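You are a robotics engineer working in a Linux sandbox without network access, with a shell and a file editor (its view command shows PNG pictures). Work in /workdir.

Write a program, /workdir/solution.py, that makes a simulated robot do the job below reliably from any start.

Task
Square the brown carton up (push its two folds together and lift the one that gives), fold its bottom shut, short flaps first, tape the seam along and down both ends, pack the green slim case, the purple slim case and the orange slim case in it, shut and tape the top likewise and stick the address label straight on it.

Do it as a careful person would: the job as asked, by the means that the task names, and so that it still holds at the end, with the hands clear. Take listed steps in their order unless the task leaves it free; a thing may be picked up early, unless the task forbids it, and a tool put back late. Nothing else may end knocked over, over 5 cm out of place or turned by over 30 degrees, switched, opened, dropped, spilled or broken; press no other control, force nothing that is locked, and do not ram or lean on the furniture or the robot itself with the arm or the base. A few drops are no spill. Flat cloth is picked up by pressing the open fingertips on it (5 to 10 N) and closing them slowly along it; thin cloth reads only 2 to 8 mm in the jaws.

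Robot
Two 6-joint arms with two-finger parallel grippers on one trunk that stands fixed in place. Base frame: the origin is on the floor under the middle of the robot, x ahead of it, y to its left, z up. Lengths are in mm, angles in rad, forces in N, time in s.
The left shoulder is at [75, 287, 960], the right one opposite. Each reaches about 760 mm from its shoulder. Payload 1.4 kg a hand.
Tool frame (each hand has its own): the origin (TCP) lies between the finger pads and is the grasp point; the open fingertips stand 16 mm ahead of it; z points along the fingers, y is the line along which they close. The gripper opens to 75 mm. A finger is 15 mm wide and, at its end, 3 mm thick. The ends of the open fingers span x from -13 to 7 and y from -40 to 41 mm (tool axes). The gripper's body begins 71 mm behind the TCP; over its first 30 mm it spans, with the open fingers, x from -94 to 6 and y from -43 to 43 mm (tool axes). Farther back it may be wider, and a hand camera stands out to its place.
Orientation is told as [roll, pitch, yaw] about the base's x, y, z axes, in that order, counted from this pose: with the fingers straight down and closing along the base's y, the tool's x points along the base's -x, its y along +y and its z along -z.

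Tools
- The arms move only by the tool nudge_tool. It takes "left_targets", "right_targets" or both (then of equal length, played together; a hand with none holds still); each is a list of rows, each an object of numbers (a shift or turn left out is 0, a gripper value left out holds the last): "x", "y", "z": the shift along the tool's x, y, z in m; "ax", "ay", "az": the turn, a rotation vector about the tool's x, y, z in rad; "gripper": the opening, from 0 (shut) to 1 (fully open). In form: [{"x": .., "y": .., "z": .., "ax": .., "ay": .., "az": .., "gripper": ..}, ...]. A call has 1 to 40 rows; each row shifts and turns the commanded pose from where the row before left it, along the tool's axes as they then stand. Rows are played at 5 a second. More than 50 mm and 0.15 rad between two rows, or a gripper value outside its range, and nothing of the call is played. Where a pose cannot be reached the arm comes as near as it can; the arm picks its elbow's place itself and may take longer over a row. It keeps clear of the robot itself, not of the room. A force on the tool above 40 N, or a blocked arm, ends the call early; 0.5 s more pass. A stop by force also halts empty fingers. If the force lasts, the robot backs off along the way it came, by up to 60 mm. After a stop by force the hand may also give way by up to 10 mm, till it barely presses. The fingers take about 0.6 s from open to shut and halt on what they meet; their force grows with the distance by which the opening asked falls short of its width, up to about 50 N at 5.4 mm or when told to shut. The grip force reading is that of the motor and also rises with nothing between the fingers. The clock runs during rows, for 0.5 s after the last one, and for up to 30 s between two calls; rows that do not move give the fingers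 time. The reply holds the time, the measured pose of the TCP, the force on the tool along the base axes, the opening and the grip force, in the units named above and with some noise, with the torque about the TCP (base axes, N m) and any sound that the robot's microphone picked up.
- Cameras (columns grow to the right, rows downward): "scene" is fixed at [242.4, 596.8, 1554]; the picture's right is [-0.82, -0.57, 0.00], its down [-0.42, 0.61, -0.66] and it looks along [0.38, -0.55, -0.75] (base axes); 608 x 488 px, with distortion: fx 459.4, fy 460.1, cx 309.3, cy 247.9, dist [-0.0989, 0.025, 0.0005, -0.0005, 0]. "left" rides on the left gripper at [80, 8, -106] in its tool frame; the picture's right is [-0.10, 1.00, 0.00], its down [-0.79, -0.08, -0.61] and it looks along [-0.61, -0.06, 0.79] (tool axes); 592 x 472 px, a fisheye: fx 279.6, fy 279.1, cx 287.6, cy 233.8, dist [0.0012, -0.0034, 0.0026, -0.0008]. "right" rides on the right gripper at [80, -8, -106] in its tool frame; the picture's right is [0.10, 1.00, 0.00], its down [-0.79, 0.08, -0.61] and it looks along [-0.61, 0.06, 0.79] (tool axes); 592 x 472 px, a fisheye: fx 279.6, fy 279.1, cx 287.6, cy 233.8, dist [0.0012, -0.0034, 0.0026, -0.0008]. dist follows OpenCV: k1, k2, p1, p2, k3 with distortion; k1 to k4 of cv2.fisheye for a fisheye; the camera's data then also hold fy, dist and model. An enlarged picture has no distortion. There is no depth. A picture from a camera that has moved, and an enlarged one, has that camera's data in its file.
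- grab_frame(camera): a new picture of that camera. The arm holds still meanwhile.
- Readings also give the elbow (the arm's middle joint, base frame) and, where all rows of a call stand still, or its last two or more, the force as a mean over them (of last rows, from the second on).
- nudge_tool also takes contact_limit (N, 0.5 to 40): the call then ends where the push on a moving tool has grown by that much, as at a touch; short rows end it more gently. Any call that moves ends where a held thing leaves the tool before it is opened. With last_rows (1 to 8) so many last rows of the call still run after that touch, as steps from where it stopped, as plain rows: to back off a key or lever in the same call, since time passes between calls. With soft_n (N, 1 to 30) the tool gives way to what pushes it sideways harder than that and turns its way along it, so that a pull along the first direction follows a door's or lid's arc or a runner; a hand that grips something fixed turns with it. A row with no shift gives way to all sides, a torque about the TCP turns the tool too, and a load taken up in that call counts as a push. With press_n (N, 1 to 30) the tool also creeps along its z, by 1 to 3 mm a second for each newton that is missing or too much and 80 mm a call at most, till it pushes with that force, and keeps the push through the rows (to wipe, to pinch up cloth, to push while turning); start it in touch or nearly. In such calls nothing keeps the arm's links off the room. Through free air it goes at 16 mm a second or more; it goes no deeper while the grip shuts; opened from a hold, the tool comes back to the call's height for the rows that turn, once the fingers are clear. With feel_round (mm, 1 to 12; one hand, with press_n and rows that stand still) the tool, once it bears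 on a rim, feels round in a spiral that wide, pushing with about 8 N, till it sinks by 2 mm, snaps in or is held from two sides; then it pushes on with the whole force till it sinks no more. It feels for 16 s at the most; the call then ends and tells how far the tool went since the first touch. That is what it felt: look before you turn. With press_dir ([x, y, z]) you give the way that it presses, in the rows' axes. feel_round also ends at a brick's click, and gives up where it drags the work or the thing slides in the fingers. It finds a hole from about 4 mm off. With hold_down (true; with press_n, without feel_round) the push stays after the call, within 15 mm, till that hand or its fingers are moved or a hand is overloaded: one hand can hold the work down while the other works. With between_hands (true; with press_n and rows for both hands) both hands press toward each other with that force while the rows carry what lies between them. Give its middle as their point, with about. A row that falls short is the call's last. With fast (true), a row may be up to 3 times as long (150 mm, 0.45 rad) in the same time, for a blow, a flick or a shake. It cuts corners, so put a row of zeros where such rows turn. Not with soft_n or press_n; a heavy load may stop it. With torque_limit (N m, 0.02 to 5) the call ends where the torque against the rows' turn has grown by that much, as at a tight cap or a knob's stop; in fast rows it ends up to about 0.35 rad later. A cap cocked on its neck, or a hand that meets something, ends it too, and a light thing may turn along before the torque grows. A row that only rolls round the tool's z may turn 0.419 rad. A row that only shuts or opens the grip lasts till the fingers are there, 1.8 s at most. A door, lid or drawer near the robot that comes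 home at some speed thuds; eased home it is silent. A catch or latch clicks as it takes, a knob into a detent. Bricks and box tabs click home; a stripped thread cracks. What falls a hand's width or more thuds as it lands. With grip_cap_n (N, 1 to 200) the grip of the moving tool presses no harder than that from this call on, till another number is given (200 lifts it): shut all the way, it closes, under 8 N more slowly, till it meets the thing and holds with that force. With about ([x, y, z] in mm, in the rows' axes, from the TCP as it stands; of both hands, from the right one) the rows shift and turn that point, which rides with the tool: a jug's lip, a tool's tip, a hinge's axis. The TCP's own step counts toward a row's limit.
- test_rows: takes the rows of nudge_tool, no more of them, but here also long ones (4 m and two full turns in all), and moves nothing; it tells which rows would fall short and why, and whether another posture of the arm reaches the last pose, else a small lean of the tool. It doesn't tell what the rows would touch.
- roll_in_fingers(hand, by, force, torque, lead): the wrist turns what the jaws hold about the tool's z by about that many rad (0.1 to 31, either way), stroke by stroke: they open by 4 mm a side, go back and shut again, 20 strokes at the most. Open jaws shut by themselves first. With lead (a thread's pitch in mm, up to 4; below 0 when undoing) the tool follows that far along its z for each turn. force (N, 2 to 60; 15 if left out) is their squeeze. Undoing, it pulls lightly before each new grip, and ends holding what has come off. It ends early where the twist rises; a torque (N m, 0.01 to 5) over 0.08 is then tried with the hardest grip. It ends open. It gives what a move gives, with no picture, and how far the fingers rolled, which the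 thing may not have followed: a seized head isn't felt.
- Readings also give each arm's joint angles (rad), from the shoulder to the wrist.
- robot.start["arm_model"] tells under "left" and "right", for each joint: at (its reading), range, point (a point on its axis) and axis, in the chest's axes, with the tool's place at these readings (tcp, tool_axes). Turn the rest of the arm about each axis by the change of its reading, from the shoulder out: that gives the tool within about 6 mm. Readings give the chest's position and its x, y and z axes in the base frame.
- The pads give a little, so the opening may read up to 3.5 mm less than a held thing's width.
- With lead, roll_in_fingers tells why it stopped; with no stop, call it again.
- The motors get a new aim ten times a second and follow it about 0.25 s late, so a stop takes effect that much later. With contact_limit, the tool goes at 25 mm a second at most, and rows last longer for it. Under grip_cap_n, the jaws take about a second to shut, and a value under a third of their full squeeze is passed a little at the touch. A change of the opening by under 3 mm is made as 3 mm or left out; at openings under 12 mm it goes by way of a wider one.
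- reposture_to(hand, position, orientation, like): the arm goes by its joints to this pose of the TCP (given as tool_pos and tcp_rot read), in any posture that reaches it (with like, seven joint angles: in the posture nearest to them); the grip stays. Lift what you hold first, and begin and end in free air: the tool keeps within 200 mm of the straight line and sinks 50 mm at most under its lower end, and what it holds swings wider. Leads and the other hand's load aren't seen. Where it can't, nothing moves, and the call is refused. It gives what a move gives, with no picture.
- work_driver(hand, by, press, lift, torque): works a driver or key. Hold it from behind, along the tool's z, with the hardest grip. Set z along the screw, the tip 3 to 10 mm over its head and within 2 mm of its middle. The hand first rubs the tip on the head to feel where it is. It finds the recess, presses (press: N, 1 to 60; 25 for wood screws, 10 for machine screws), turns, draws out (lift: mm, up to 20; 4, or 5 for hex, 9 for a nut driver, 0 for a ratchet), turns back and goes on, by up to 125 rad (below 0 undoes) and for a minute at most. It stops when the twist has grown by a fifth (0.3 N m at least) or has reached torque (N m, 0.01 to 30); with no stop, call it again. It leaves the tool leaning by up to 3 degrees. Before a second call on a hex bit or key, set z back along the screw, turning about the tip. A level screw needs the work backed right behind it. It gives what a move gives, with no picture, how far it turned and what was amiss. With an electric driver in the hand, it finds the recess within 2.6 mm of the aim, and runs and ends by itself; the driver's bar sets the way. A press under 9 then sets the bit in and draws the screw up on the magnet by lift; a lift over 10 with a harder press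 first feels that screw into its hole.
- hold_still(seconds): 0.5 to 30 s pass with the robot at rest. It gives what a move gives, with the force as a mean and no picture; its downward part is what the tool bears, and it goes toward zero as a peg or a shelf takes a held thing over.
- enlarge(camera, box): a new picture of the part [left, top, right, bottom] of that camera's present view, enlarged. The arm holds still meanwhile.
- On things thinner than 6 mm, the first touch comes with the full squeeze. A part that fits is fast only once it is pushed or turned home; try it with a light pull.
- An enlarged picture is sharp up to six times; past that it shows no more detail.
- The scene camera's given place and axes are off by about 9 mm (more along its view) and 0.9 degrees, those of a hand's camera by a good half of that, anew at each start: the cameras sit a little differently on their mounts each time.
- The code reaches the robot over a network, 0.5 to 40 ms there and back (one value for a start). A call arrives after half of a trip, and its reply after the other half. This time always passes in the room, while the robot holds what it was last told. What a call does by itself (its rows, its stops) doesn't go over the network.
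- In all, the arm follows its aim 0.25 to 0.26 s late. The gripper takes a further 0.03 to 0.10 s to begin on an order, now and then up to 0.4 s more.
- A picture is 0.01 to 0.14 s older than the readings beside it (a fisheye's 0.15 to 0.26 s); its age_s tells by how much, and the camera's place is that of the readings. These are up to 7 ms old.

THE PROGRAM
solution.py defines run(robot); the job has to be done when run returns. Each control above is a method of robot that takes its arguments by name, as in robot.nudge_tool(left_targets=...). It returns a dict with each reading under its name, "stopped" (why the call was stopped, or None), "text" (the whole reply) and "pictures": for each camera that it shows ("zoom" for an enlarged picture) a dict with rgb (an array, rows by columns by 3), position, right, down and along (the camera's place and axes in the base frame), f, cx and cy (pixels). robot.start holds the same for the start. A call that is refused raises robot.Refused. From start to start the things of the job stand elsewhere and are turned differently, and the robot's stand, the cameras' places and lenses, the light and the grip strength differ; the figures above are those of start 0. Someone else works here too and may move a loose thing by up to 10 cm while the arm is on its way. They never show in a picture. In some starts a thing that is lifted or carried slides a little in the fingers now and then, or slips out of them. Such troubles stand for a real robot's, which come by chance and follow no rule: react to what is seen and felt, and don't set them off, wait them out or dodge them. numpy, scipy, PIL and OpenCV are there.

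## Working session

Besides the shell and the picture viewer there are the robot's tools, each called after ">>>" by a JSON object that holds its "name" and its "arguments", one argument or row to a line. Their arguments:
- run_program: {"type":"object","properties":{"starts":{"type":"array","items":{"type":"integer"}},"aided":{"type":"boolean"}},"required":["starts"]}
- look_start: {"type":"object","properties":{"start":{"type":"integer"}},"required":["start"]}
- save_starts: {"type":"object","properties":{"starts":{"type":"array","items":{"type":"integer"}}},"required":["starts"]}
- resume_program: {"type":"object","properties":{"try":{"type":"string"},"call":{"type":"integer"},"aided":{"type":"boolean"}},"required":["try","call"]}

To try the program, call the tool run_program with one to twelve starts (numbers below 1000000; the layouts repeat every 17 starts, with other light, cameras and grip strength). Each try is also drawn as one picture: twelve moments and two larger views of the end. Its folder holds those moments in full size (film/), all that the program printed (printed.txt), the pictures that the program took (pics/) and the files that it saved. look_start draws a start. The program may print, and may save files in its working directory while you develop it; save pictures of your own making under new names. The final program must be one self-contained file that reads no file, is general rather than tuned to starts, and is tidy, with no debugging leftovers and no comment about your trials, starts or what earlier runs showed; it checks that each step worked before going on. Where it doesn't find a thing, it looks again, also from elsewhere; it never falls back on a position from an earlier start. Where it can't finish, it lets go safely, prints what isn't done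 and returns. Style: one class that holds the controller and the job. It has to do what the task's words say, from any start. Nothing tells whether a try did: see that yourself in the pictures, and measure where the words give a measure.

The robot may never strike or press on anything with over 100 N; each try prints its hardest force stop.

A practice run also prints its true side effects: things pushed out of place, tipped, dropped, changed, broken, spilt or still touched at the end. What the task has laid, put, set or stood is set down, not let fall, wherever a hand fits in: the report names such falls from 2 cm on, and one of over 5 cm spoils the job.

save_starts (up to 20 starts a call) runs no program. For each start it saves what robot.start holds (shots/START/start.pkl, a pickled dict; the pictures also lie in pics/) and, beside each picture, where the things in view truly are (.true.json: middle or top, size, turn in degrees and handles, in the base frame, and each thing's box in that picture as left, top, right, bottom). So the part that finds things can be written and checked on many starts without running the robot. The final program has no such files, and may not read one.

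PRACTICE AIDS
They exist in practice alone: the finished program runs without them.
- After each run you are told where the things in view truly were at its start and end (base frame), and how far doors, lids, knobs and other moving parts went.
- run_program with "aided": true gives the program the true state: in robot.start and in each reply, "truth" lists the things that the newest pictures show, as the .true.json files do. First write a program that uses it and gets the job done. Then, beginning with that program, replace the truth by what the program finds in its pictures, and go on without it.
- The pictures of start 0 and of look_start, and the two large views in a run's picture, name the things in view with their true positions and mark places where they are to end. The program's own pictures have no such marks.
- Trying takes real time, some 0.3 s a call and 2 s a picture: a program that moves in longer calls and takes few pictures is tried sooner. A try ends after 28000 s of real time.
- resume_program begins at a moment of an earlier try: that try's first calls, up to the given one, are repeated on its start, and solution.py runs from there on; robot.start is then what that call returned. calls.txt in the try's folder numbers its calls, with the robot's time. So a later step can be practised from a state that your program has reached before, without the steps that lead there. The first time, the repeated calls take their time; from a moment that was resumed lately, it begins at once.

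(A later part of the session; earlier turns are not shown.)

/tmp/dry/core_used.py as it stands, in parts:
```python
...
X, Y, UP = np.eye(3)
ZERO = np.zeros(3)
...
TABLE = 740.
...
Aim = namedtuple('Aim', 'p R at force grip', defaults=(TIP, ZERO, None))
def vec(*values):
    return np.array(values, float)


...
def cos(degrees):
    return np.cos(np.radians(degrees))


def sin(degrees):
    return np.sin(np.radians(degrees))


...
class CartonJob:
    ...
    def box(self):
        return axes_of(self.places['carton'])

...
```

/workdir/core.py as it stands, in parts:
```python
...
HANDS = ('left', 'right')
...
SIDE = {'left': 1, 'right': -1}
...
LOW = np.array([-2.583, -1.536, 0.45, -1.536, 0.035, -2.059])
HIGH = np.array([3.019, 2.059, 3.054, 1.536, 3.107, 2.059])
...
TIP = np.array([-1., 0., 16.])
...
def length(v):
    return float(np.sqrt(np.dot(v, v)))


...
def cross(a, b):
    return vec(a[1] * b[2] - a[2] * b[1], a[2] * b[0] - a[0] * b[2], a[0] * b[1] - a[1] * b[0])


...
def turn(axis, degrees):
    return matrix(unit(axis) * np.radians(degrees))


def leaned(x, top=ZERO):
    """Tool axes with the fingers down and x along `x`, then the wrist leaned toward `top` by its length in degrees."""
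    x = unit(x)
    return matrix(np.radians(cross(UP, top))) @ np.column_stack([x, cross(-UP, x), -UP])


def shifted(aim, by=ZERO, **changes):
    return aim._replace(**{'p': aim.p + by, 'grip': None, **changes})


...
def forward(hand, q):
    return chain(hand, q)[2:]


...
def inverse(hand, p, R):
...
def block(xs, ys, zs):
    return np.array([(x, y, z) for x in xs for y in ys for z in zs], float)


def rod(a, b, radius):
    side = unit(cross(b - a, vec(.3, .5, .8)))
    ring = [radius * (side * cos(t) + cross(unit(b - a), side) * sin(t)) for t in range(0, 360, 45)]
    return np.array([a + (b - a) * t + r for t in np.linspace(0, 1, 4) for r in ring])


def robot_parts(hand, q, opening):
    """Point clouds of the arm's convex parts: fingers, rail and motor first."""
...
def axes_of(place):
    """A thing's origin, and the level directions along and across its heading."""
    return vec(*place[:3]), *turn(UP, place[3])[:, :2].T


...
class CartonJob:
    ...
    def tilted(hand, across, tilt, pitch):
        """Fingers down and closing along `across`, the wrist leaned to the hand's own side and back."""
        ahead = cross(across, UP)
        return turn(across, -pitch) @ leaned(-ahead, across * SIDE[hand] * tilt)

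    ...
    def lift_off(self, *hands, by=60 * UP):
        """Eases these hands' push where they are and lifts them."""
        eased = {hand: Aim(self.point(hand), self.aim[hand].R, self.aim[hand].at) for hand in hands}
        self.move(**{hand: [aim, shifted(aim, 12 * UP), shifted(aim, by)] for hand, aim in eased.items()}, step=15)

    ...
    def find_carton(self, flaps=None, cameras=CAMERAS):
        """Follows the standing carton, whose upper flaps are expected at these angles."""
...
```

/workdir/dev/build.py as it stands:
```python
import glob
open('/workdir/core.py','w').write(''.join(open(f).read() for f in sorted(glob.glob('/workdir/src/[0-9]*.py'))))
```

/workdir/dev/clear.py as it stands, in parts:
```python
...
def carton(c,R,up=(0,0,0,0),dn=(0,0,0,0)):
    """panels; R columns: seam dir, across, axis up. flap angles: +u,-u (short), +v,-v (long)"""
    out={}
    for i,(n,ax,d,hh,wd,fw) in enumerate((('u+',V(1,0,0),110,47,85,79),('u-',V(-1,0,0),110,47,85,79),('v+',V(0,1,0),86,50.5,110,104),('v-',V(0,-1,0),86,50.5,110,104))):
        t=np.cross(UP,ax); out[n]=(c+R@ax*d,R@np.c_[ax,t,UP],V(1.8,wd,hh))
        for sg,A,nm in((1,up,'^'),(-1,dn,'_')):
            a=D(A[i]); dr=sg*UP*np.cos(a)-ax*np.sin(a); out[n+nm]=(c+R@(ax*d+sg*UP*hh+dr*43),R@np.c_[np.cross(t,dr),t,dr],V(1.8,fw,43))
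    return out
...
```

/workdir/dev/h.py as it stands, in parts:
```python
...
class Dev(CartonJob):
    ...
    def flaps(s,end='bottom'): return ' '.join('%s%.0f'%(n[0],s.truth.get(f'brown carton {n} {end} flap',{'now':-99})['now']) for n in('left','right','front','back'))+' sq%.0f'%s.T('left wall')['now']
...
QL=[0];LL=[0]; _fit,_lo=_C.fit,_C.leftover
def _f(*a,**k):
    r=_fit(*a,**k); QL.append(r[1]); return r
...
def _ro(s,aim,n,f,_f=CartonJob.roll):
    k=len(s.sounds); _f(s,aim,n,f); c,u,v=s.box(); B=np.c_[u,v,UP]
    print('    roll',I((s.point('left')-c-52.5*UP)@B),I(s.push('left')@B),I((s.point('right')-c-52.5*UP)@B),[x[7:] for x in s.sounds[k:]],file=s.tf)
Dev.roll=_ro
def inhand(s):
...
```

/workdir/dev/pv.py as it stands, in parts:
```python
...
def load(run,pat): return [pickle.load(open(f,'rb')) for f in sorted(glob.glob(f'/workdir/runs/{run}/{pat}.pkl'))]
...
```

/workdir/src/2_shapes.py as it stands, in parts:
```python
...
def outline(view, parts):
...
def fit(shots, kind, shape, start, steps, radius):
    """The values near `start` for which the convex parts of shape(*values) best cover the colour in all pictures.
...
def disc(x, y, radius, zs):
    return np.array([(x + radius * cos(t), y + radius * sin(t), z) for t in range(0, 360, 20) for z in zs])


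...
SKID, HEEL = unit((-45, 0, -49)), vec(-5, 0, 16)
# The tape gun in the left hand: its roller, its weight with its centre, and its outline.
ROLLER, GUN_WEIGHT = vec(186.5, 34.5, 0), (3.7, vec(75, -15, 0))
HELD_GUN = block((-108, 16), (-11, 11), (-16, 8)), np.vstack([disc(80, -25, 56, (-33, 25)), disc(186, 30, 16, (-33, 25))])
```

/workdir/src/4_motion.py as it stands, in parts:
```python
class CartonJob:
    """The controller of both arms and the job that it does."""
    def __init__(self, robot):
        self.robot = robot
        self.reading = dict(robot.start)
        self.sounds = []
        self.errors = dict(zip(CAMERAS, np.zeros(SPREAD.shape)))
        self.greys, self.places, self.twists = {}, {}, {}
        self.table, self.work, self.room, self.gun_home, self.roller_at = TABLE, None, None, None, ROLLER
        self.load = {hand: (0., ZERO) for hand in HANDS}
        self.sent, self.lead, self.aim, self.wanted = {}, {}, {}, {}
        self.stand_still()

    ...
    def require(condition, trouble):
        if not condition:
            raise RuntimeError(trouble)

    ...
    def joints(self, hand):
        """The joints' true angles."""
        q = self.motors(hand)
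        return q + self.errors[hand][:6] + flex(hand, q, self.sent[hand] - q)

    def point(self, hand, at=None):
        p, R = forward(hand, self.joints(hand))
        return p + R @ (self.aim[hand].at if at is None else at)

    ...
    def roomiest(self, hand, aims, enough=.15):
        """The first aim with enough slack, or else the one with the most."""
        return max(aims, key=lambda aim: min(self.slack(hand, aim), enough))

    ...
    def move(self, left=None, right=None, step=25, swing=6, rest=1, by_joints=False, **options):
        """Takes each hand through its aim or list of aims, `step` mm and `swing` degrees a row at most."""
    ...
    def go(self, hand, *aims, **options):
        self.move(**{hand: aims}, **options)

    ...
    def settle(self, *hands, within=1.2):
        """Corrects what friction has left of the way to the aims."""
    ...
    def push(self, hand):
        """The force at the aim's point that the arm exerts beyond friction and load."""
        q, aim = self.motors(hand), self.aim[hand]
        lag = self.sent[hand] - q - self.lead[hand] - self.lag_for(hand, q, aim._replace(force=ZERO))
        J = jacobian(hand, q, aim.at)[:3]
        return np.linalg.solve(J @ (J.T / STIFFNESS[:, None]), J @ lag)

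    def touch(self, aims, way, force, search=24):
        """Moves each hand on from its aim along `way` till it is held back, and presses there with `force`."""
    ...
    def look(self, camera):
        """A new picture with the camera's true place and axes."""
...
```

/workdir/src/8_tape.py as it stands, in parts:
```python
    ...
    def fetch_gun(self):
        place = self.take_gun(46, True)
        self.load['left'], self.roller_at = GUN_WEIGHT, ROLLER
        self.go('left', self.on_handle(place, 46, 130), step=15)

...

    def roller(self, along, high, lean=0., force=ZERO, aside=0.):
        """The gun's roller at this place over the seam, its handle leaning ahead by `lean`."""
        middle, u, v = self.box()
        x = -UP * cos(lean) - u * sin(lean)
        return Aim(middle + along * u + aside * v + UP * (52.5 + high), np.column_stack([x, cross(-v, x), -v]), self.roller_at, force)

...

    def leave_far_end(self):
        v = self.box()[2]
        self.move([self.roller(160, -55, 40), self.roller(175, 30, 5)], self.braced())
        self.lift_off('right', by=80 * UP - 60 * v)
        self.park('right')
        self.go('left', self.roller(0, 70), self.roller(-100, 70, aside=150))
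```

View /workdir/dev/a.png

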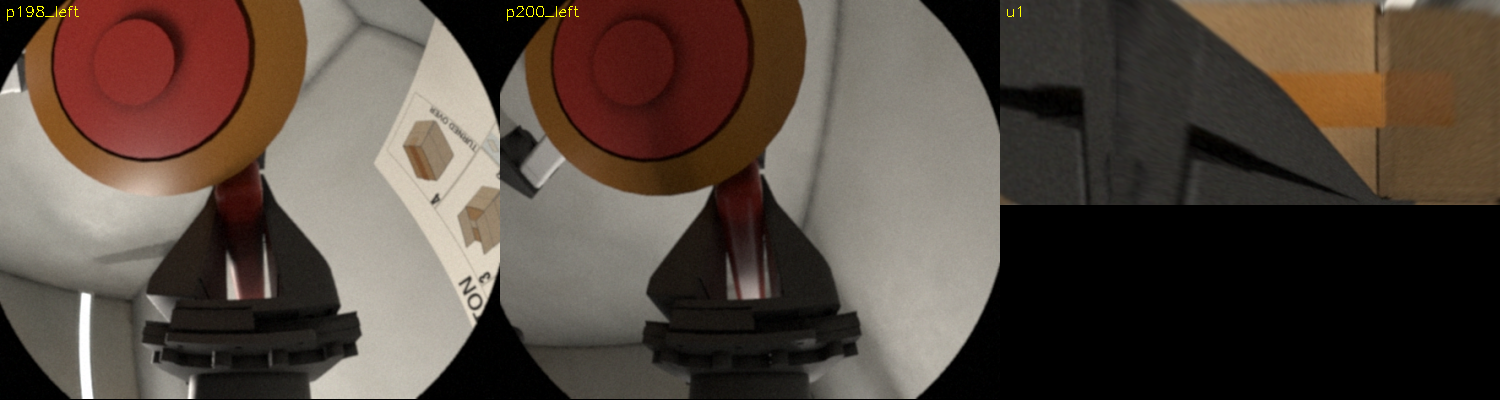

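```bash
cd /workdir; python3 - <<'E'
p='src/8_tape.py'; s=open(p).read()
a=s.index("    def roller(self"); b=s.index("    def leave_far_end")
s=s[:a]+'''    def check_gun(self):
        """Sees by its hub how the gun sits in the fingers, and so where its roller is."""
        shot = dict(self.look('left'), screens=[])
        p, R = forward('left', self.joints('left'))
        slid, quality = fit([shot], 'red', lambda *slid: [(HUB + slid) @ R.T + p], ZERO, (4, 2, 4), 70)
        self.require(quality > .8 and (abs(slid) < (25, 10, 9)).all(), 'the tape gun slipped in the fingers')
        aim, self.roller_at = self.aim['left'], ROLLER + slid * (1, 0, 1.5)
        self.aim['left'] = shifted(aim, aim.R @ (self.roller_at - aim.at), at=self.roller_at)

    def roller(self, along, high, lean=0., aside=0.):
        """The gun's roller at this place over the seam, its handle leaning ahead by `lean`."""
        middle, u, v = self.box()
        x = -UP * cos(lean) - u * sin(lean)
        return Aim(middle + along * u + (self.aside + aside) * v + UP * (52.5 + high),
                   np.column_stack([x, cross(-v, x), -v]), self.roller_at)

    def roll(self, aim, normal, force):
        """Rolls on to the aim, pressing on the face with this outward normal, while the right hand holds against it.

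        Tells whether tape was heard to unroll.
        """
        here, drag, heard = self.point('left'), self.push('left'), len(self.sounds)
        self.require(abs((here - aim.p) @ normal) < 22, 'the roller lost the carton')
        drag = .9 * (drag - normal * (drag @ normal))
        self.aim['left'] = shifted(self.aim['left'], normal * ((here - self.aim['left'].p) @ normal))
        self.move(shifted(aim, normal * ((here - aim.p) @ normal), force=drag * min(1, 4 / length(drag)) - force * normal),
                  self.braced(.8 * force * normal), step=8, swing=3.5)
        return any('rip' in sound for sound in self.sounds[heard:])

    def lay(self, normal, force, *stations):
        """Rolls through the stations; where the tape stays silent, goes back and tries a little to either side."""
        last = 0
        for self.aside in self.aside + vec(0, 9, -9):
            since = self.roller(*stations[last]).p
            for i in range(last, len(stations)):
                if self.roll(self.roller(*stations[i]), normal, force):
                    last, since = i, self.point('left')
                elif length(cross(self.point('left') - since, normal)) > 30:
                    break
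            else:
                return
            for station in stations[i], stations[max(last - 1, 0)]:
                self.roll(self.roller(*station), normal, 1.5)
            last = max(last - 1, 0)
        raise RuntimeError('the tape did not take')

    def braced(self, against=ZERO):
        return shifted(self.aim['right'], force=self.aim['right'].force * UP + against * (1, 1, 0))

    def on_carton(self, hand):
        """The hand's point along the seam, across it and over the top."""
        middle, u, v = self.box()
        return (self.point(hand) - middle - 52.5 * UP) @ np.column_stack([u, v, UP])

    def tape_near_end(self):
        """Sets the roller on the near end and rolls it up to the edge."""
        u = self.box()[1]
        self.go('left', self.roller(-120, 70, aside=200), by_joints=True)
        self.check_gun()
        self.go('left', self.roller(-155, 40, aside=70), self.roller(-155, -20), self.roller(-150, -53))
        self.settle('left', within=2.5)
        self.touch({'left': self.roller(-132, -53)}, u, 3, 34)
        self.lay(-u, 7, (-125, -53), (-125, -35), (-125, -16))
        self.roll(self.roller(-125, -14), -u, 1)

    def tape_seam(self):
        """Rolls along the seam; the right hand makes way once the tape holds the flaps."""
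        _, u, v = self.box()
        self.move([self.roller(-125, 40), self.roller(-90, 40), self.roller(-90, 22)], self.braced(), step=10)
        self.check_gun()
        self.settle('left', within=3)
        self.go('left', self.roller(-90, 6), step=6)
        self.roll(self.roller(-90, 12), UP, 4)
        self.lay(UP, 9, (-90, 12), (-74, 12), (-58, 12))
        self.lift_off('right', by=40 * UP - 130 * v + 15 * u)
        self.lay(UP, 9, *((along, 12) for along in range(-50, 31, 20)), (50, 12, 10), (65, 12, 26), (78, 12, 42), (88, 12, 52))
        self.hook()

    def hook(self):
        """Sets both fingers of the right hand over the near edge, as a stop for the carton."""

        def over_edge(height, grip):
            middle, u, _ = self.box()
            return self.roomiest('right', [Aim(middle - 113.5 * u + (52.5 + height) * UP, leaned(-u, -pitch * u),
                                               HEEL + 24 * SKID, grip=grip) for pitch in range(0, 30, 5)], .1)

        self.go('right', shifted(over_edge(60, 0), -70 * self.box()[2]), over_edge(60, 0), rest=2)
        self.places['carton'] = (self.places['carton'] + self.find_carton((90, 90, 90, 90), ('right',))) / 2
        self.go('right', over_edge(40, 64), over_edge(15, 64), step=12)
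        self.touch({'right': over_edge(10, 64)}, -UP, 6, 34)

    def tape_far_end(self):
        """Rolls over the far edge and down that end, where leaning the gun back cuts the tape."""
        u = self.box()[1]
        self.check_gun()
        for along in range(96, 130, 5):
            if self.on_carton('left')[2] > 0:
                self.roll(self.roller(along, 12, 52), UP, 9)
        self.go('left', self.roller(135, -12, 52), step=6)
        self.settle('left', within=3)
        for force in (3, 3, 7):
            self.roll(self.roller(125, -12, 52), u, force)
        self.lay(u, 7, *((125, high, 52) for high in (-12, -24, -36, -48, -60)))
        for lean in (45, 38, 30):
            self.roll(self.roller(125, -60, lean), u, 5)

'''+s[b:]
s=s.replace("self.load['left'], self.roller_at = GUN_WEIGHT, ROLLER","self.load['left'], self.roller_at, self.aside = GUN_WEIGHT, ROLLER, 0.")
open(p,'w').write(s)
p='src/2_shapes.py'; s=open(p).read()
s=s.replace("its roller, its weight with its centre, and its outline.","its roller, its weight with its centre, its hub and its outline.")
s=s.replace("HELD_GUN = ","HUB = disc(80, -25, 37, (-31,))\nHELD_GUN = ")
open(p,'w').write(s)
p='src/4_motion.py'; s=open(p).read()
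s=s.replace("self.table, self.work, self.room, self.gun_home, self.roller_at = TABLE, None, None, None, ROLLER","self.table, self.work, self.room, self.gun_home = TABLE, None, None, None\n        self.roller_at, self.aside = ROLLER, 0.")
open(p,'w').write(s)
p='dev/h.py'; s=open(p).read()
s=s.replace("k=len(s.sounds); _f(s,aim,n,f); c,u,v","k=len(s.sounds); r=_f(s,aim,n,f); c,u,v").replace("[x[7:] for x in s.sounds[k:]],file=s.tf)\n","[x[7:] for x in s.sounds[k:]],file=s.tf); return r\n")
s+='''
def _cg(s,_f=CartonJob.check_gun):
    try: _f(s)
    finally: print('    gun',np.round(s.roller_at-ROLLER,1),'q%.2f'%QL[-1],file=s.tf)
Dev.check_gun=_cg
'''
open(p,'w').write(s)
E
cat dev/gap.py dev/fake.py dev/dry.py; cat dev/s3.py | head -30
```

```text
"""clearances from the source's own robot model"""
from dd import *
from scipy.spatial import cKDTree, ConvexHull
def dense(part,n=160,rng=np.random.default_rng(0)):
    i=rng.integers(0,len(part),(n,2)); t=rng.random((n,1)); return np.vstack([part,part[i[:,0]]*t+part[i[:,1]]*(1-t)])
def q_of(h,a): return inverse(h,a.p-a.R@a.at,a.R)
def cloud(h,a,w=0): return [dense(p) for p in robot_parts(h,q_of(h,a),w)]
NM=['f']*8+['rail','motor','cam','upper','fore','wrist']
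def gun_cloud(a):
    tcp=a.p-a.R@a.at
    P=[block(np.arange(-110,40,12),(-12,12),(-12,12)),np.array([(80+54*cos(t),-25+54*sin(t),z) for t in range(0,360,15) for z in(-29,0,29)]),np.array([(x,y,z) for x in range(20,199,10) for y in np.linspace(np.interp(x,(20,140,198),(-15,-30,15)),np.interp(x,(20,80,170),(15,30,47)),6) for z in(-29,29)])]
    return [p@a.R.T+tcp for p in P]
def between(A,B,na=NM,nb=NM):
    best=(1e9,)
    for i,a in enumerate(A):
        t=cKDTree(a)
        for j,b in enumerate(B): best=min(best,(round(t.query(b)[0].min()),na[i],nb[j]))
    return best
def wrists(a,b):
    A,B=chain('left',q_of('left',a))[0],chain('right',q_of('right',b))[0]; return round(length(A[3]-B[3])),round(length(A[4]-B[4]))
class G(D):
    """logs the least clearance of each move"""
    def lag_for(s,*a): return np.zeros(6)
    def command_for(s,h,q,aim):
        s.wanted[h]=q; return np.clip(q-flex(h,q,np.zeros(6)),LOW+.003,HIGH-.003)
    def push(s,h): return vec(.1,.1,.1)
    def touch(s,aims,way,force,search=24): s.move(**{h:shifted(a,way*(a.p@UP-s.box()[0][2]-52.5-(12 if a.at[0]>99 else 0) if way[2] else 7)) for h,a in aims.items()})
    def call(s,c,**k):
        if c=='nudge_tool' and getattr(s,'watch',0):
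            n=len(k.get('left_targets',k.get('right_targets')))
            for i in range(0,n,2):
                r=D.call(s,c,**{a:(b[i:i+2] if a.endswith('targets') else b) for a,b in k.items()})
                A={h:Aim(*forward(h,s.joints(h)),ZERO) for h in HANDS}
                L=cloud('left',A['left'],s.opening('left')); nl=NM
                if s.load["left"][0]>3: L=L+gun_cloud(A['left']); nl=NM+['handle','roll','head']
                s.worst=min(s.worst,between(L,cloud('right',A['right'],s.opening('right')),nl)+wrists(A['left'],A['right']))
            return r
        return D.call(s,c,**k)
    def move(s,*a,**k):
        s.worst=(1e9,); D.move(s,*a,**k)
        if s.worst[0]<getattr(s,'watch',0): print('  ',s.where()[:34],s.worst)
"""ideal robot for dry runs: follows its command exactly"""
import sys,os,pickle; os.makedirs('/tmp/dry',exist_ok=True); os.chdir('/tmp/dry'); sys.path.insert(0,'/workdir/dev')
from h import *
class Fake:
    Refused=Exception
    def __init__(s,n):
        s.start=pickle.load(open(f'/workdir/shots/{n}/start.pkl','rb')); s.r=dict(s.start)
        s.P={h:forward(h,np.delete(s.r[h+'_joint angles'],2)) for h in HANDS}
    def nudge_tool(s,**k):
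        for h in HANDS:
            p,R=s.P[h]
            for w in k.get(h+'_targets',[]):
                p=p+R@vec(*[w.get(a,0) for a in'xyz'])*1000; R=R@matrix([w.get(a,0) for a in('ax','ay','az')])
                if 'gripper' in w: s.r[h+'_grip_width']=w['gripper']*75
            s.P[h]=p,R; s.r[h+'_joint angles']=np.insert(inverse(h,p,R),2,0); s.r[h+'_tool_pos']=p; s.r[h+'_tcp_rot']=Rotation.from_matrix(R@FINGERS_DOWN).as_euler('xyz')
        return dict(s.r,stopped=None,text='')
    def grab_frame(s,camera): return dict(s.r,stopped=None,text='')
    def hold_still(s,seconds): return dict(s.r,stopped=None,text='')
if __name__=='__main__':
    s=Dev(Fake(4)); s.nopics=1; t=time.time(); S=s.survey(); print(time.time()-t); print(open('trace.txt').read()[-500:])
    s=Dev(Fake(4)); im=[]
    for c in CAMERAS:
        x=s.look(c); m=hidden(x,5); a=x['rgb'].copy(); a[m,0]=160; im.append(cv2.resize(a,(500,400)))
    cv2.imwrite('/workdir/dev/a.png',np.hstack(im)[:,:,::-1])
import sys,os,runpy
from fake import *
G=runpy.run_path('/workdir/solution.py'); G['run'](Fake(int(sys.argv[1]))); print(open('log.txt').read()[-1500:])
import sys; sys.path.insert(0,'/workdir/dev')
from job import *
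def run(robot):
    b=start(robot,4,('040_start4',33))
    def hold(x,y,psi,al,pitch,up=0,back=0,grip=None,wide=86):
        Z=Rz(D(psi)); G=V(x,y,740+up+262*np.sin(D(al))+168*np.cos(D(al)))-Z@Ry(D(al))@V(back,0,0)
        return {h:Aim(G+Z@V(0,SG[h]*wide,0),Z@Ry(D(pitch-90))@R0,grip=grip) for h in H}
    b.move('clear',right=b.aim['right'].but(V(-20,-40,70)),left=b.aim['left'].but(V(-40,40,0)))
    b.move('ready',**hold(313,80,1,0,40,up=40,back=32,grip=40,wide=130),joint=True)
    if robot:
      p0,Rc=b.cmd['right']
      for y in (0,-150,-300):
        for z in (790,830,870,900,930):
          R=Ry(D(-45))@R0; rows=[]; p,Rp=p0,Rc
          for x in range(190,40,-5):
            t=V(x,y,z)-R@V(80,-8,-106); d=Rp.T@(t-p)/1000; rows.append(dict(zip(('x','y','z','ax','ay','az'),map(float,np.r_[d,rv(Rp.T@R)])))); p,Rp=t,R
          r=b.call('test_rows',right_targets=rows); b.log(y,z,r['text'][:170].replace('\n',' '))
    b.move('ready',**hold(313,80,1,0,25,back=32)); b.settle(*H); b.pic('left'); b.pic('right')
    b.move('in',**hold(313,80,1,0,25),step=12)
    b.move('grip',**hold(313,80,1,0,25,grip=0),rest=6,grip_cap_n=20); b.pic('left')
    b.move('s1',**seqs([hold(320,70,1,15,40,5),hold(330,60,1,30,55,8),hold(340,50,1,45,68,0)]),step=15); b.pic('scene')
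    for h in H:
        b.grip(h,16); b.move('re',**{h:hold(340,50,1,45,25)[h]}); b.grip(h,0,rows=6)
    b.pic('scene')
    b.move('s2',**seqs([hold(360,50,5,60,40,10),hold(390,50,10,75,55,12),hold(430,50,15,90,68,12),hold(430,50,15,90,68,-2)]),step=15); b.pic('scene')
    b.move('open',**hold(430,50,15,90,68,grip=40),rest=3); b.move('off',**hold(430,50,15,90,60,back=50)); b.pic('scene'); b.pic('right')
if __name__=='__main__': run(None)
```

```bash
cd /workdir
python3 dev/build.py; cat > /tmp/f.py <<'E'
from core import *
import itertools
J=CartonJob
def A(hand,c,psi,z,tilt,pitch,roll):
    m,u,v=axes_of((*c,740+z,psi))
    return Aim(m+SIDE[hand]*88*v,J.tilted(hand,v,tilt,pitch)@turn(UP,-SIDE[hand]*roll))
def sl(hand,a):
    q=inverse(hand,a.p-a.R@a.at,a.R); m=np.minimum(q-LOW,HIGH-q)-.04; return m.min(),m.argmin()+1
def low(hand,a):
    q=inverse(hand,a.p-a.R@a.at,a.R); P=robot_parts(hand,q,0); return min(p[:,2].min() for p in P[8:11])-740
def wall(hand,a,c,psi):
    q=inverse(hand,a.p-a.R@a.at,a.R); P=robot_parts(hand,q,0); m,u,v=axes_of((*c,0,psi)); return min((((p-m)@v)*SIDE[hand]-88).min() for p in P[3:4]+P[7:11])
W=[((388,30),24),((388,80),24),((442,30),28),((442,80),28),((365,60),23)]
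for hand in HANDS:
  for tilt in(50,60,70):
    for z,rolls in((94,(-100,-70,70,100)),(178,(-70,0,100))):
      for roll in rolls:
        o=[]
        for pitch in(-15,0,15,30,45,60):
            r=min(sl(hand,A(hand,c,p,z,tilt,pitch,roll)) for c,p in W); a=A(hand,*W[0],z,tilt,pitch,roll)
            o.append('%5.2f/%d %3.0f'%(*r,low(hand,a)))
        print(hand[0],tilt,z,'%4d'%roll,' |'.join(o),'w%.0f'%wall(hand,a,*W[0]))
E
dev/py /tmp/f.py
```

```text
l 50 94 -100  0.54/3  86 | 0.36/3  92 | 0.19/3  98 | 0.03/3 100 |-0.09/3  94 |-0.52/4  79 w-11
l 50 94  -70  0.62/3  97 | 0.43/3  92 | 0.26/3  86 | 0.09/3  78 |-0.04/3  69 |-0.27/4  59 w-11
l 50 94   70 -0.10/6  70 |-0.05/6  67 | 0.02/6  66 | 0.03/3  67 |-0.06/3  69 |-0.65/4  73 w29
l 50 94  100 -0.68/6  64 |-0.62/6  70 |-0.54/6  66 |-0.43/6  53 |-0.33/4  43 |-0.89/4  36 w25
l 50 178  -70  0.63/5 181 | 0.63/3 176 | 0.47/3 170 | 0.32/3 162 | 0.15/3 153 |-0.01/3 143 w-11
l 50 178    0  0.61/5 173 | 0.62/3 198 | 0.48/3 196 | 0.33/3 181 | 0.18/3 148 | 0.03/3 118 w36
l 50 178  100 -0.68/6 148 |-0.62/6 154 |-0.54/6 150 |-0.43/6 137 |-0.29/6 127 |-0.17/3 120 w25
l 60 94 -100  0.40/3  59 | 0.23/3  64 | 0.08/3  70 |-0.06/3  75 |-0.25/4  81 |-0.95/4  72 w10
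l 60 94  -70  0.48/3  69 | 0.32/3  64 | 0.16/3  59 | 0.01/3  54 |-0.10/3  49 |-0.69/4  45 w10
l 60 94   70 -0.24/6  49 |-0.13/6  45 |-0.01/6  44 | 0.06/3  47 |-0.21/4  53 |-0.65/4  62 w50
l 60 94  100 -0.82/6  42 |-0.70/6  48 |-0.57/6  46 |-0.43/6  35 |-0.46/4  28 |-0.83/4  25 w52
l 60 178  -70  0.48/5 153 | 0.49/3 148 | 0.35/3 143 | 0.20/3 138 | 0.06/3 133 |-0.09/3 129 w10
l 60 178    0  0.45/5 157 | 0.50/3 182 | 0.38/3 180 | 0.25/3 162 | 0.12/3 133 |-0.01/3 108 w46
l 60 178  100 -0.82/6 126 |-0.70/6 132 |-0.57/6 130 |-0.43/6 119 |-0.27/6 112 |-0.12/3 109 w52
l 70 94 -100  0.26/3  33 | 0.13/3  38 | 0.01/3  43 |-0.10/4  50 |-0.68/4  61 |-1.13/4  65 w30
l 70 94  -70  0.34/5  42 | 0.21/3  36 | 0.09/3  34 |-0.02/3  31 |-0.35/4  29 |-0.91/4  31 w30
l 70 94   70 -0.47/6  28 |-0.28/6  24 |-0.11/6  24 |-0.11/4  29 |-0.33/4  38 |-0.60/4  52 w58
l 70 94  100 -1.04/6  22 |-0.85/6  27 |-0.66/6  27 |-0.48/6  18 |-0.53/4  14 |-0.75/4  16 w59
l 70 178  -70  0.34/5 126 | 0.35/3 120 | 0.23/3 118 | 0.11/3 115 |-0.01/3 113 |-0.13/3 115 w30
l 70 178    0  0.30/5 141 | 0.37/5 165 | 0.29/3 164 | 0.19/3 142 | 0.09/3 117 |-0.01/3  96 w55
l 70 178  100 -1.04/6 106 |-0.85/6 111 |-0.66/6 111 |-0.48/6 102 |-0.29/6  98 |-0.22/4 100 w59
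r 50 94 -100 -0.43/4  85 |-0.00/6  93 |-0.03/6  97 |-0.05/6 100 |-0.03/6  94 | 0.02/6  79 w-11
r 50 94  -70 -0.41/4  97 |-0.25/3  92 | 0.46/4  86 | 0.49/6  78 | 0.49/5  69 | 0.43/5  59 w-11
r 50 94   70 -0.39/4  70 |-0.25/3  67 | 0.31/3  66 | 0.52/5  67 | 0.44/5  69 | 0.37/5  73 w30
r 50 94  100 -0.41/4  64 |-0.11/3  70 | 0.42/4  66 | 0.42/6  53 | 0.40/6  43 | 0.36/5  36 w24
r 50 178  -70 -0.55/4 180 |-0.38/4 176 | 0.16/4 170 | 0.49/6 162 | 0.49/5 153 | 0.43/5 143 w-11
r 50 178    0 -0.52/4 169 |-0.34/4 198 |-0.25/3 196 | 0.48/4 180 | 0.47/5 148 | 0.40/5 118 w36
r 50 178  100 -0.56/4 148 |-0.38/4 154 | 0.18/4 150 | 0.42/6 137 | 0.40/6 127 | 0.36/5 120 w24
r 60 94 -100 -0.52/4  59 |-0.18/4  65 |-0.22/6  70 |-0.27/6  76 |-0.28/6  81 |-0.22/6  72 w10
r 60 94  -70 -0.49/4  69 |-0.33/4  64 | 0.22/4  59 | 0.28/6  54 | 0.27/6  49 | 0.23/5  45 w10
r 60 94   70 -0.46/4  49 |-0.29/4  45 |-0.14/3  44 | 0.37/5  47 | 0.29/5  53 | 0.21/5  62 w50
r 60 94  100 -0.48/4  42 |-0.31/4  48 | 0.15/4  46 | 0.37/5  35 | 0.29/5  28 | 0.21/5  25 w51
r 60 178  -70 -0.64/4 153 |-0.48/4 148 |-0.08/4 143 | 0.28/6 138 | 0.27/6 133 | 0.23/5 129 w10
r 60 178    0 -0.59/4 154 |-0.44/4 182 |-0.27/4 180 | 0.19/4 161 | 0.30/5 133 | 0.23/5 107 w46
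r 60 178  100 -0.63/4 126 |-0.47/4 132 |-0.06/4 130 | 0.32/4 119 | 0.29/5 112 | 0.21/5 109 w51
r 70 94 -100 -0.66/4  33 |-0.53/4  37 |-0.53/6  43 |-0.65/6  50 |-0.78/6  60 |-0.89/6  65 w30
r 70 94  -70 -0.63/4  41 |-0.51/4  36 |-0.28/4  33 |-0.10/6  31 |-0.22/6  29 |-0.32/6  30 w30
r 70 94   70 -0.57/4  28 |-0.45/4  24 |-0.32/4  24 |-0.25/3  29 | 0.01/3  38 | 0.10/5  52 w58
r 70 94  100 -0.59/4  22 |-0.46/4  27 |-0.33/4  27 |-0.12/4  18 | 0.17/5  14 | 0.10/5  16 w59
r 70 178  -70 -0.77/4 125 |-0.66/4 120 |-0.54/4 117 |-0.10/4 115 |-0.22/6 113 |-0.32/6 114 w30
r 70 178    0 -0.72/4 139 |-0.60/4 165 |-0.48/4 164 |-0.36/4 142 |-0.02/4 117 | 0.10/5  96 w55
r 70 178  100 -0.74/4 106 |-0.62/4 111 |-0.49/4 111 |-0.28/4 102 | 0.02/4  98 | 0.10/5 100 w59
```

```bash
cd /workdir; cat dev/lay.py | head -30; cat > /tmp/l.py <<'E'
import json,glob,numpy as np
for n in range(17):
    T={}
    for f in glob.glob(f'/workdir/shots/{n}/**/*.true.json',recursive=True):
        d=json.load(open(f)); d=d if isinstance(d,list) else d.get('things',d)
        for t in d: T[t['name']]=t
    print(n,' '.join('%s(%d,%d,%d)'%(k[:3],*T[k]['centre'][:2],T[k].get('yaw',0)) for k in('green slim case','purple slim case','orange slim case','address label','label feeder','red tape gun','leaflet') if k in T))
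E
python3 /tmp/l.py; python3 dev/lay.py >/dev/null 2>&1; ls -la dev/*.png
```

```text
import sys; sys.path.insert(0,'/workdir/dev')
from base import *
def truth(s):
    th={}
    for c in ['scene','left','right']:
        for t in json.load(open(f'/workdir/shots/{s}/pics/000_{c}.true.json'))['things']: th.setdefault(t['name'],t)
    return th
if __name__=='__main__':
    ims=[]
    for s in range(17):
        d=pickle.load(open(f'/workdir/shots/{s}/start.pkl','rb')); c=d['pictures']['scene']; k=3.4
        X,Y=np.meshgrid(np.arange(900,0,-k),np.arange(800,-500,-k),indexing='ij')
        u=project(c,np.stack([X,Y,X*0+742],-1).reshape(-1,3)).reshape(*X.shape,2).astype(np.float32)
        im=cv2.remap(c['rgb'][:,:,::-1],u[...,0],u[...,1],cv2.INTER_LINEAR)
        px=lambda p:(int((800-p[1])/k),int((900-p[0])/k))
        for n,t in truth(s).items():
            if 'centre' in t and 'size' in t and 'carton ' not in n:
                R=Rz(D(t['yaw'])); a,b_=t['size'][0]/2,t['size'][1]/2; x0=-a
                if n=='brown carton': a=280;b_=137
                cv2.polylines(im,[np.array([px(t['centre']+R@V(x,y,0)) for x,y in((x0,-b_),(a,-b_),(a,b_),(x0,b_))])],True,(0,255,0) if 'carton' in n else (0,255,255),1)
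        for x in (300,430): cv2.line(im,px((x,800)),px((x,-500)),(255,0,0),1)
        for y in (0,400): cv2.line(im,px((0,y)),px((900,y)),(255,0,0),1)
        cv2.putText(im,str(s),(5,25),0,.9,(0,0,255),2); ims.append(im)
    ims+=[ims[0]*0]*3
    cv2.imwrite('/workdir/dev/a.png',np.vstack([np.hstack(ims[r*5:r*5+5]) for r in range(4)]))
0 gre(399,-202,-61) pur(501,-175,-90) ora(604,-195,71) add(705,-180,-90)
1 gre(240,-240,-87) pur(324,-247,-86) ora(419,-191,-74) add(542,-197,-119) lab(565,-210,-119)
2 gre(278,-229,-87) pur(351,-175,-90) ora(428,-169,81) add(542,-159,-107) lab(566,-167,-107) lea(690,188,-84)
3 gre(365,-257,-88) pur(467,-264,-88) ora(626,-216,99) add(720,-280,-88)
4 gre(317,-175,-90) pur(401,-175,-90) ora(485,-175,-90) add(605,-180,-90) lab(631,-180,-90)
5 gre(329,-151,-91) pur(409,-195,-92) ora(487,-153,-88) add(595,-196,-56) lab(616,-181,-56)
6 gre(299,-258,-104) pur(405,-214,-85) ora(536,-206,-105) add(666,-165,-115) lab(689,-176,-115)
7 gre(267,-225,-90) pur(351,-225,-90) ora(435,-225,-90) add(555,-230,-90)
8 gre(320,-18,-43) pur(402,20,-39) ora(565,44,174) add(470,218,-76)
9 gre(353,-253,-96) pur(445,-263,-79) ora(582,-227,-90) add(727,-215,-111)
10 gre(377,-252,94) pur(458,-203,-85) ora(538,-222,-88) add(625,-260,-83) lab(651,-257,-83)
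11 gre(343,-229,-107) pur(451,-175,-90) ora(535,-175,-90) add(655,-180,-90) lab(681,-180,-90)
12 gre(318,-255,87) pur(437,-316,-121) ora(492,-133,26) add(651,-179,-50) lab(671,-162,-50)
13 gre(343,-290,97) pur(433,-161,-79) ora(541,-141,-85) add(626,-148,-90)
14 gre(363,-171,84) pur(458,-237,-85) ora(533,-243,-90) add(629,-176,-72) lab(654,-168,-72) red(525,419,17)
15 gre(306,-162,-98) pur(440,-188,-172) ora(641,48,-72) add(625,-177,-114)
16 gre(367,-225,-90) pur(451,-225,-90) ora(535,-225,-90) add(655,-230,-90) lab(681,-230,-90)
-rw-r--r-- 1 agent agent 2128420 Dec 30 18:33 dev/a.png
-rw-r--r-- 1 agent agent 2472912 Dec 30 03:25 dev/m0.png
-rw-r--r-- 1 agent agent 2435460 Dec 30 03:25 dev/m1.png
-rw-r--r-- 1 agent agent 2103980 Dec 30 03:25 dev/m2.png
```

View /workdir/dev/a.png

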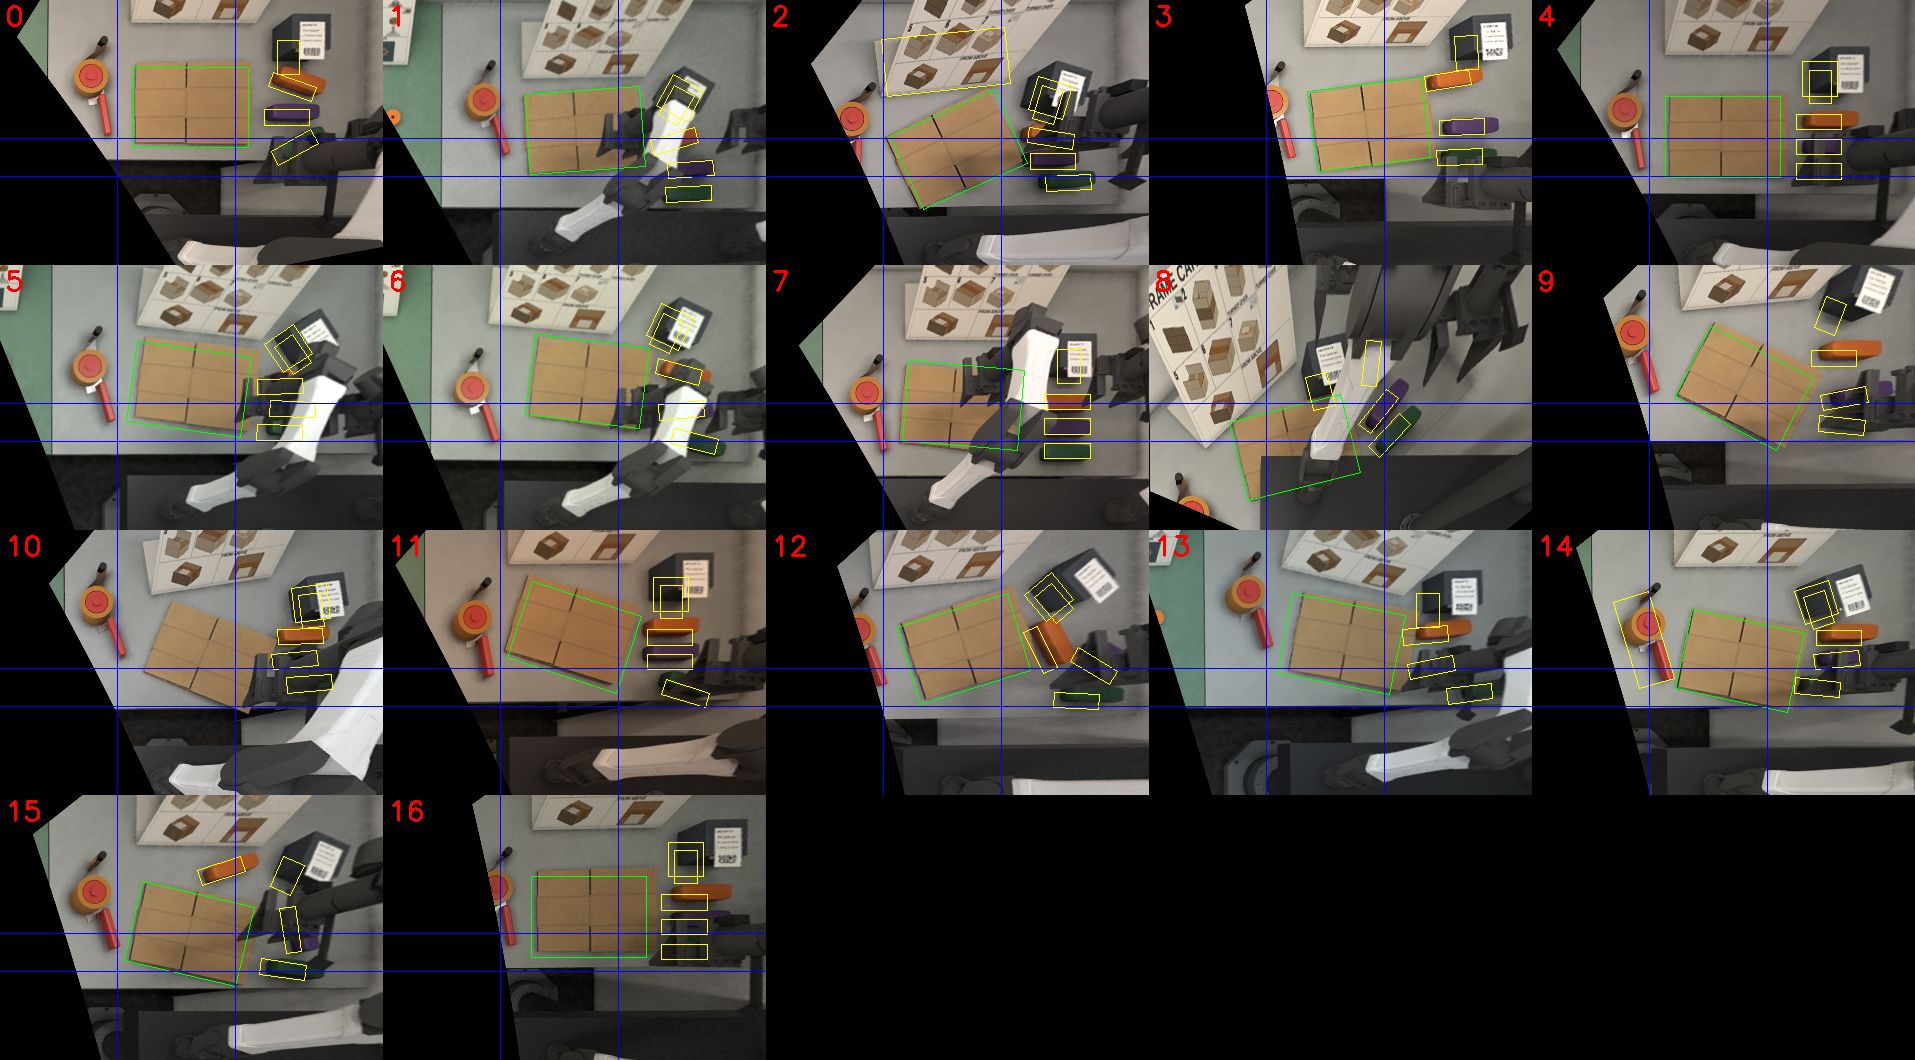

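```bash
cd /workdir; cat > /tmp/p.py <<'E'
from core import *
rng=np.random.default_rng(0)
def dense(part,n=250):
    i=rng.integers(0,len(part),(n,2)); t=rng.random((n,1)); return np.vstack([part,part[i[:,0]]*t+part[i[:,1]]*(1-t)])
w=52
profile=((16,-5,2),(-12,-31,7),(-33,-50,16),(-51,-95,24),(-70,-95,26))
parts=[np.vstack([block((x,7),(s*w/2,s*min(w/2+t,44)),(z,)) for z,x,t in pair]) for s in(1,-1) for pair in zip(profile,profile[1:])]
parts+=[block((-97,-45,7),(-44,0,44),(-68,-92)),rod(vec(-46,0,-90),vec(-46,0,-200),31),block((68,102),(-25,9),(-106,-145))]
P=np.vstack([dense(p) for p in parts])
def slack(a):
    q=inverse('right',a.p-a.R@a.at,a.R); return np.minimum(q-LOW,HIGH-q).min()-.06
for place in((385,25,0),(400,25,0),(415,25,0),(415,25,-12),(400,25,12),(415,10,0)):
  m,u,v=axes_of((*place[:2],740,place[2])); B=np.c_[u,v,UP]; print(place)
  for side in(34,0,-34):
    o=[]
    for h in(220,170,120,70,26):
        best=(-99,)
        for pitch in range(-8,34,2):
          for roll in range(-8,14,2):
            R=leaned(-u,-pitch*u-roll*v); Q=(P-TIP)@R.T@B+(0,side,h); Q=Q[Q[:,2]<195]
            if len(Q): lo,hi=Q[:,0].min(),Q[:,0].max(); cv=85-abs(Q[:,1]).max()
            else: lo,hi,cv=0,0,50
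            lo,hi=min(lo,-85),max(hi,70); du=-(lo+hi)/2
            if slack(Aim(m+B@vec(du,side,h),R))>0: best=max(best,(round(min(110-(hi-lo)/2,cv,14)-.1*pitch-.05*abs(roll)),pitch,roll,round(du)))
        o.append(best)
    print('  ',side,o)
E
dev/py /tmp/p.py
```

```text
(385, 25, 0)
   34 [(13, 8, 12, 8), (13, 14, 0, 8), (14, 2, 6, -3), (14, -4, 6, -9), (13, -8, 8, -13)]
   0 [(13, 14, 0, 8), (14, 4, 2, 8), (14, 4, 2, -2), (15, -6, 0, -11), (13, -8, 8, -13)]
   -34 [(13, 14, 0, 8), (14, 4, 2, 8), (14, 2, -6, -3), (14, -4, -6, -9), (13, -8, -6, -13)]
(400, 25, 0)
   34 [(12, 24, 2, 8), (13, 14, 0, 8), (14, 2, 6, -3), (14, -4, 6, -9), (13, -8, 8, -13)]
   0 [(13, 12, 4, 8), (14, 2, 6, 8), (14, 4, 2, -2), (15, -6, 0, -11), (13, -8, 8, -13)]
   -34 [(13, 14, 0, 8), (14, 4, 2, 8), (14, 2, -6, -3), (14, -4, -6, -9), (13, -8, -6, -13)]
(415, 25, 0)
   34 [(12, 24, 2, 8), (13, 10, 8, 8), (14, 0, 10, -4), (14, -6, 10, -11), (12, -6, 10, -9)]
   0 [(13, 8, 12, 8), (13, 14, 0, 8), (14, 4, 2, -2), (14, -2, 0, -7), (13, -8, 8, -13)]
   -34 [(13, 14, 0, 8), (14, 4, 2, 8), (14, 2, -6, -3), (14, -4, -6, -9), (13, -8, -6, -13)]
(415, 25, -12)
   34 [(12, 22, 6, 8), (13, 10, 8, 8), (14, 2, 6, -3), (14, -4, 6, -9), (13, -8, 8, -13)]
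   0 [(13, 10, 8, 8), (14, 0, 10, 8), (14, 4, 2, -2), (15, -6, 0, -11), (13, -8, 8, -13)]
   -34 [(13, 14, 0, 8), (14, 4, 2, 8), (14, 2, -6, -3), (14, -4, -6, -9), (13, -8, -6, -13)]
(400, 25, 12)
   34 [(12, 24, 2, 8), (13, 14, 0, 8), (14, 2, 6, -3), (14, -4, 6, -9), (13, -8, 8, -13)]
   0 [(13, 12, 4, 8), (13, 14, 0, 8), (14, 4, 2, -2), (14, -2, 0, -7), (13, -8, 8, -13)]
   -34 [(13, 14, 0, 8), (14, 4, 2, 8), (14, 2, -6, -3), (14, -4, -6, -9), (13, -8, -6, -13)]
(415, 10, 0)
   34 [(12, 24, 2, 8), (13, 14, 0, 8), (14, 2, 6, -3), (14, -4, 6, -9), (13, -8, 8, -13)]
   0 [(13, 12, 4, 8), (14, 0, 10, 8), (14, 4, 2, -2), (15, -6, 0, -11), (13, -8, 8, -13)]
   -34 [(13, 14, 0, 8), (14, 4, 2, 8), (14, 2, -6, -3), (14, -4, -6, -9), (13, -8, -6, -13)]
```

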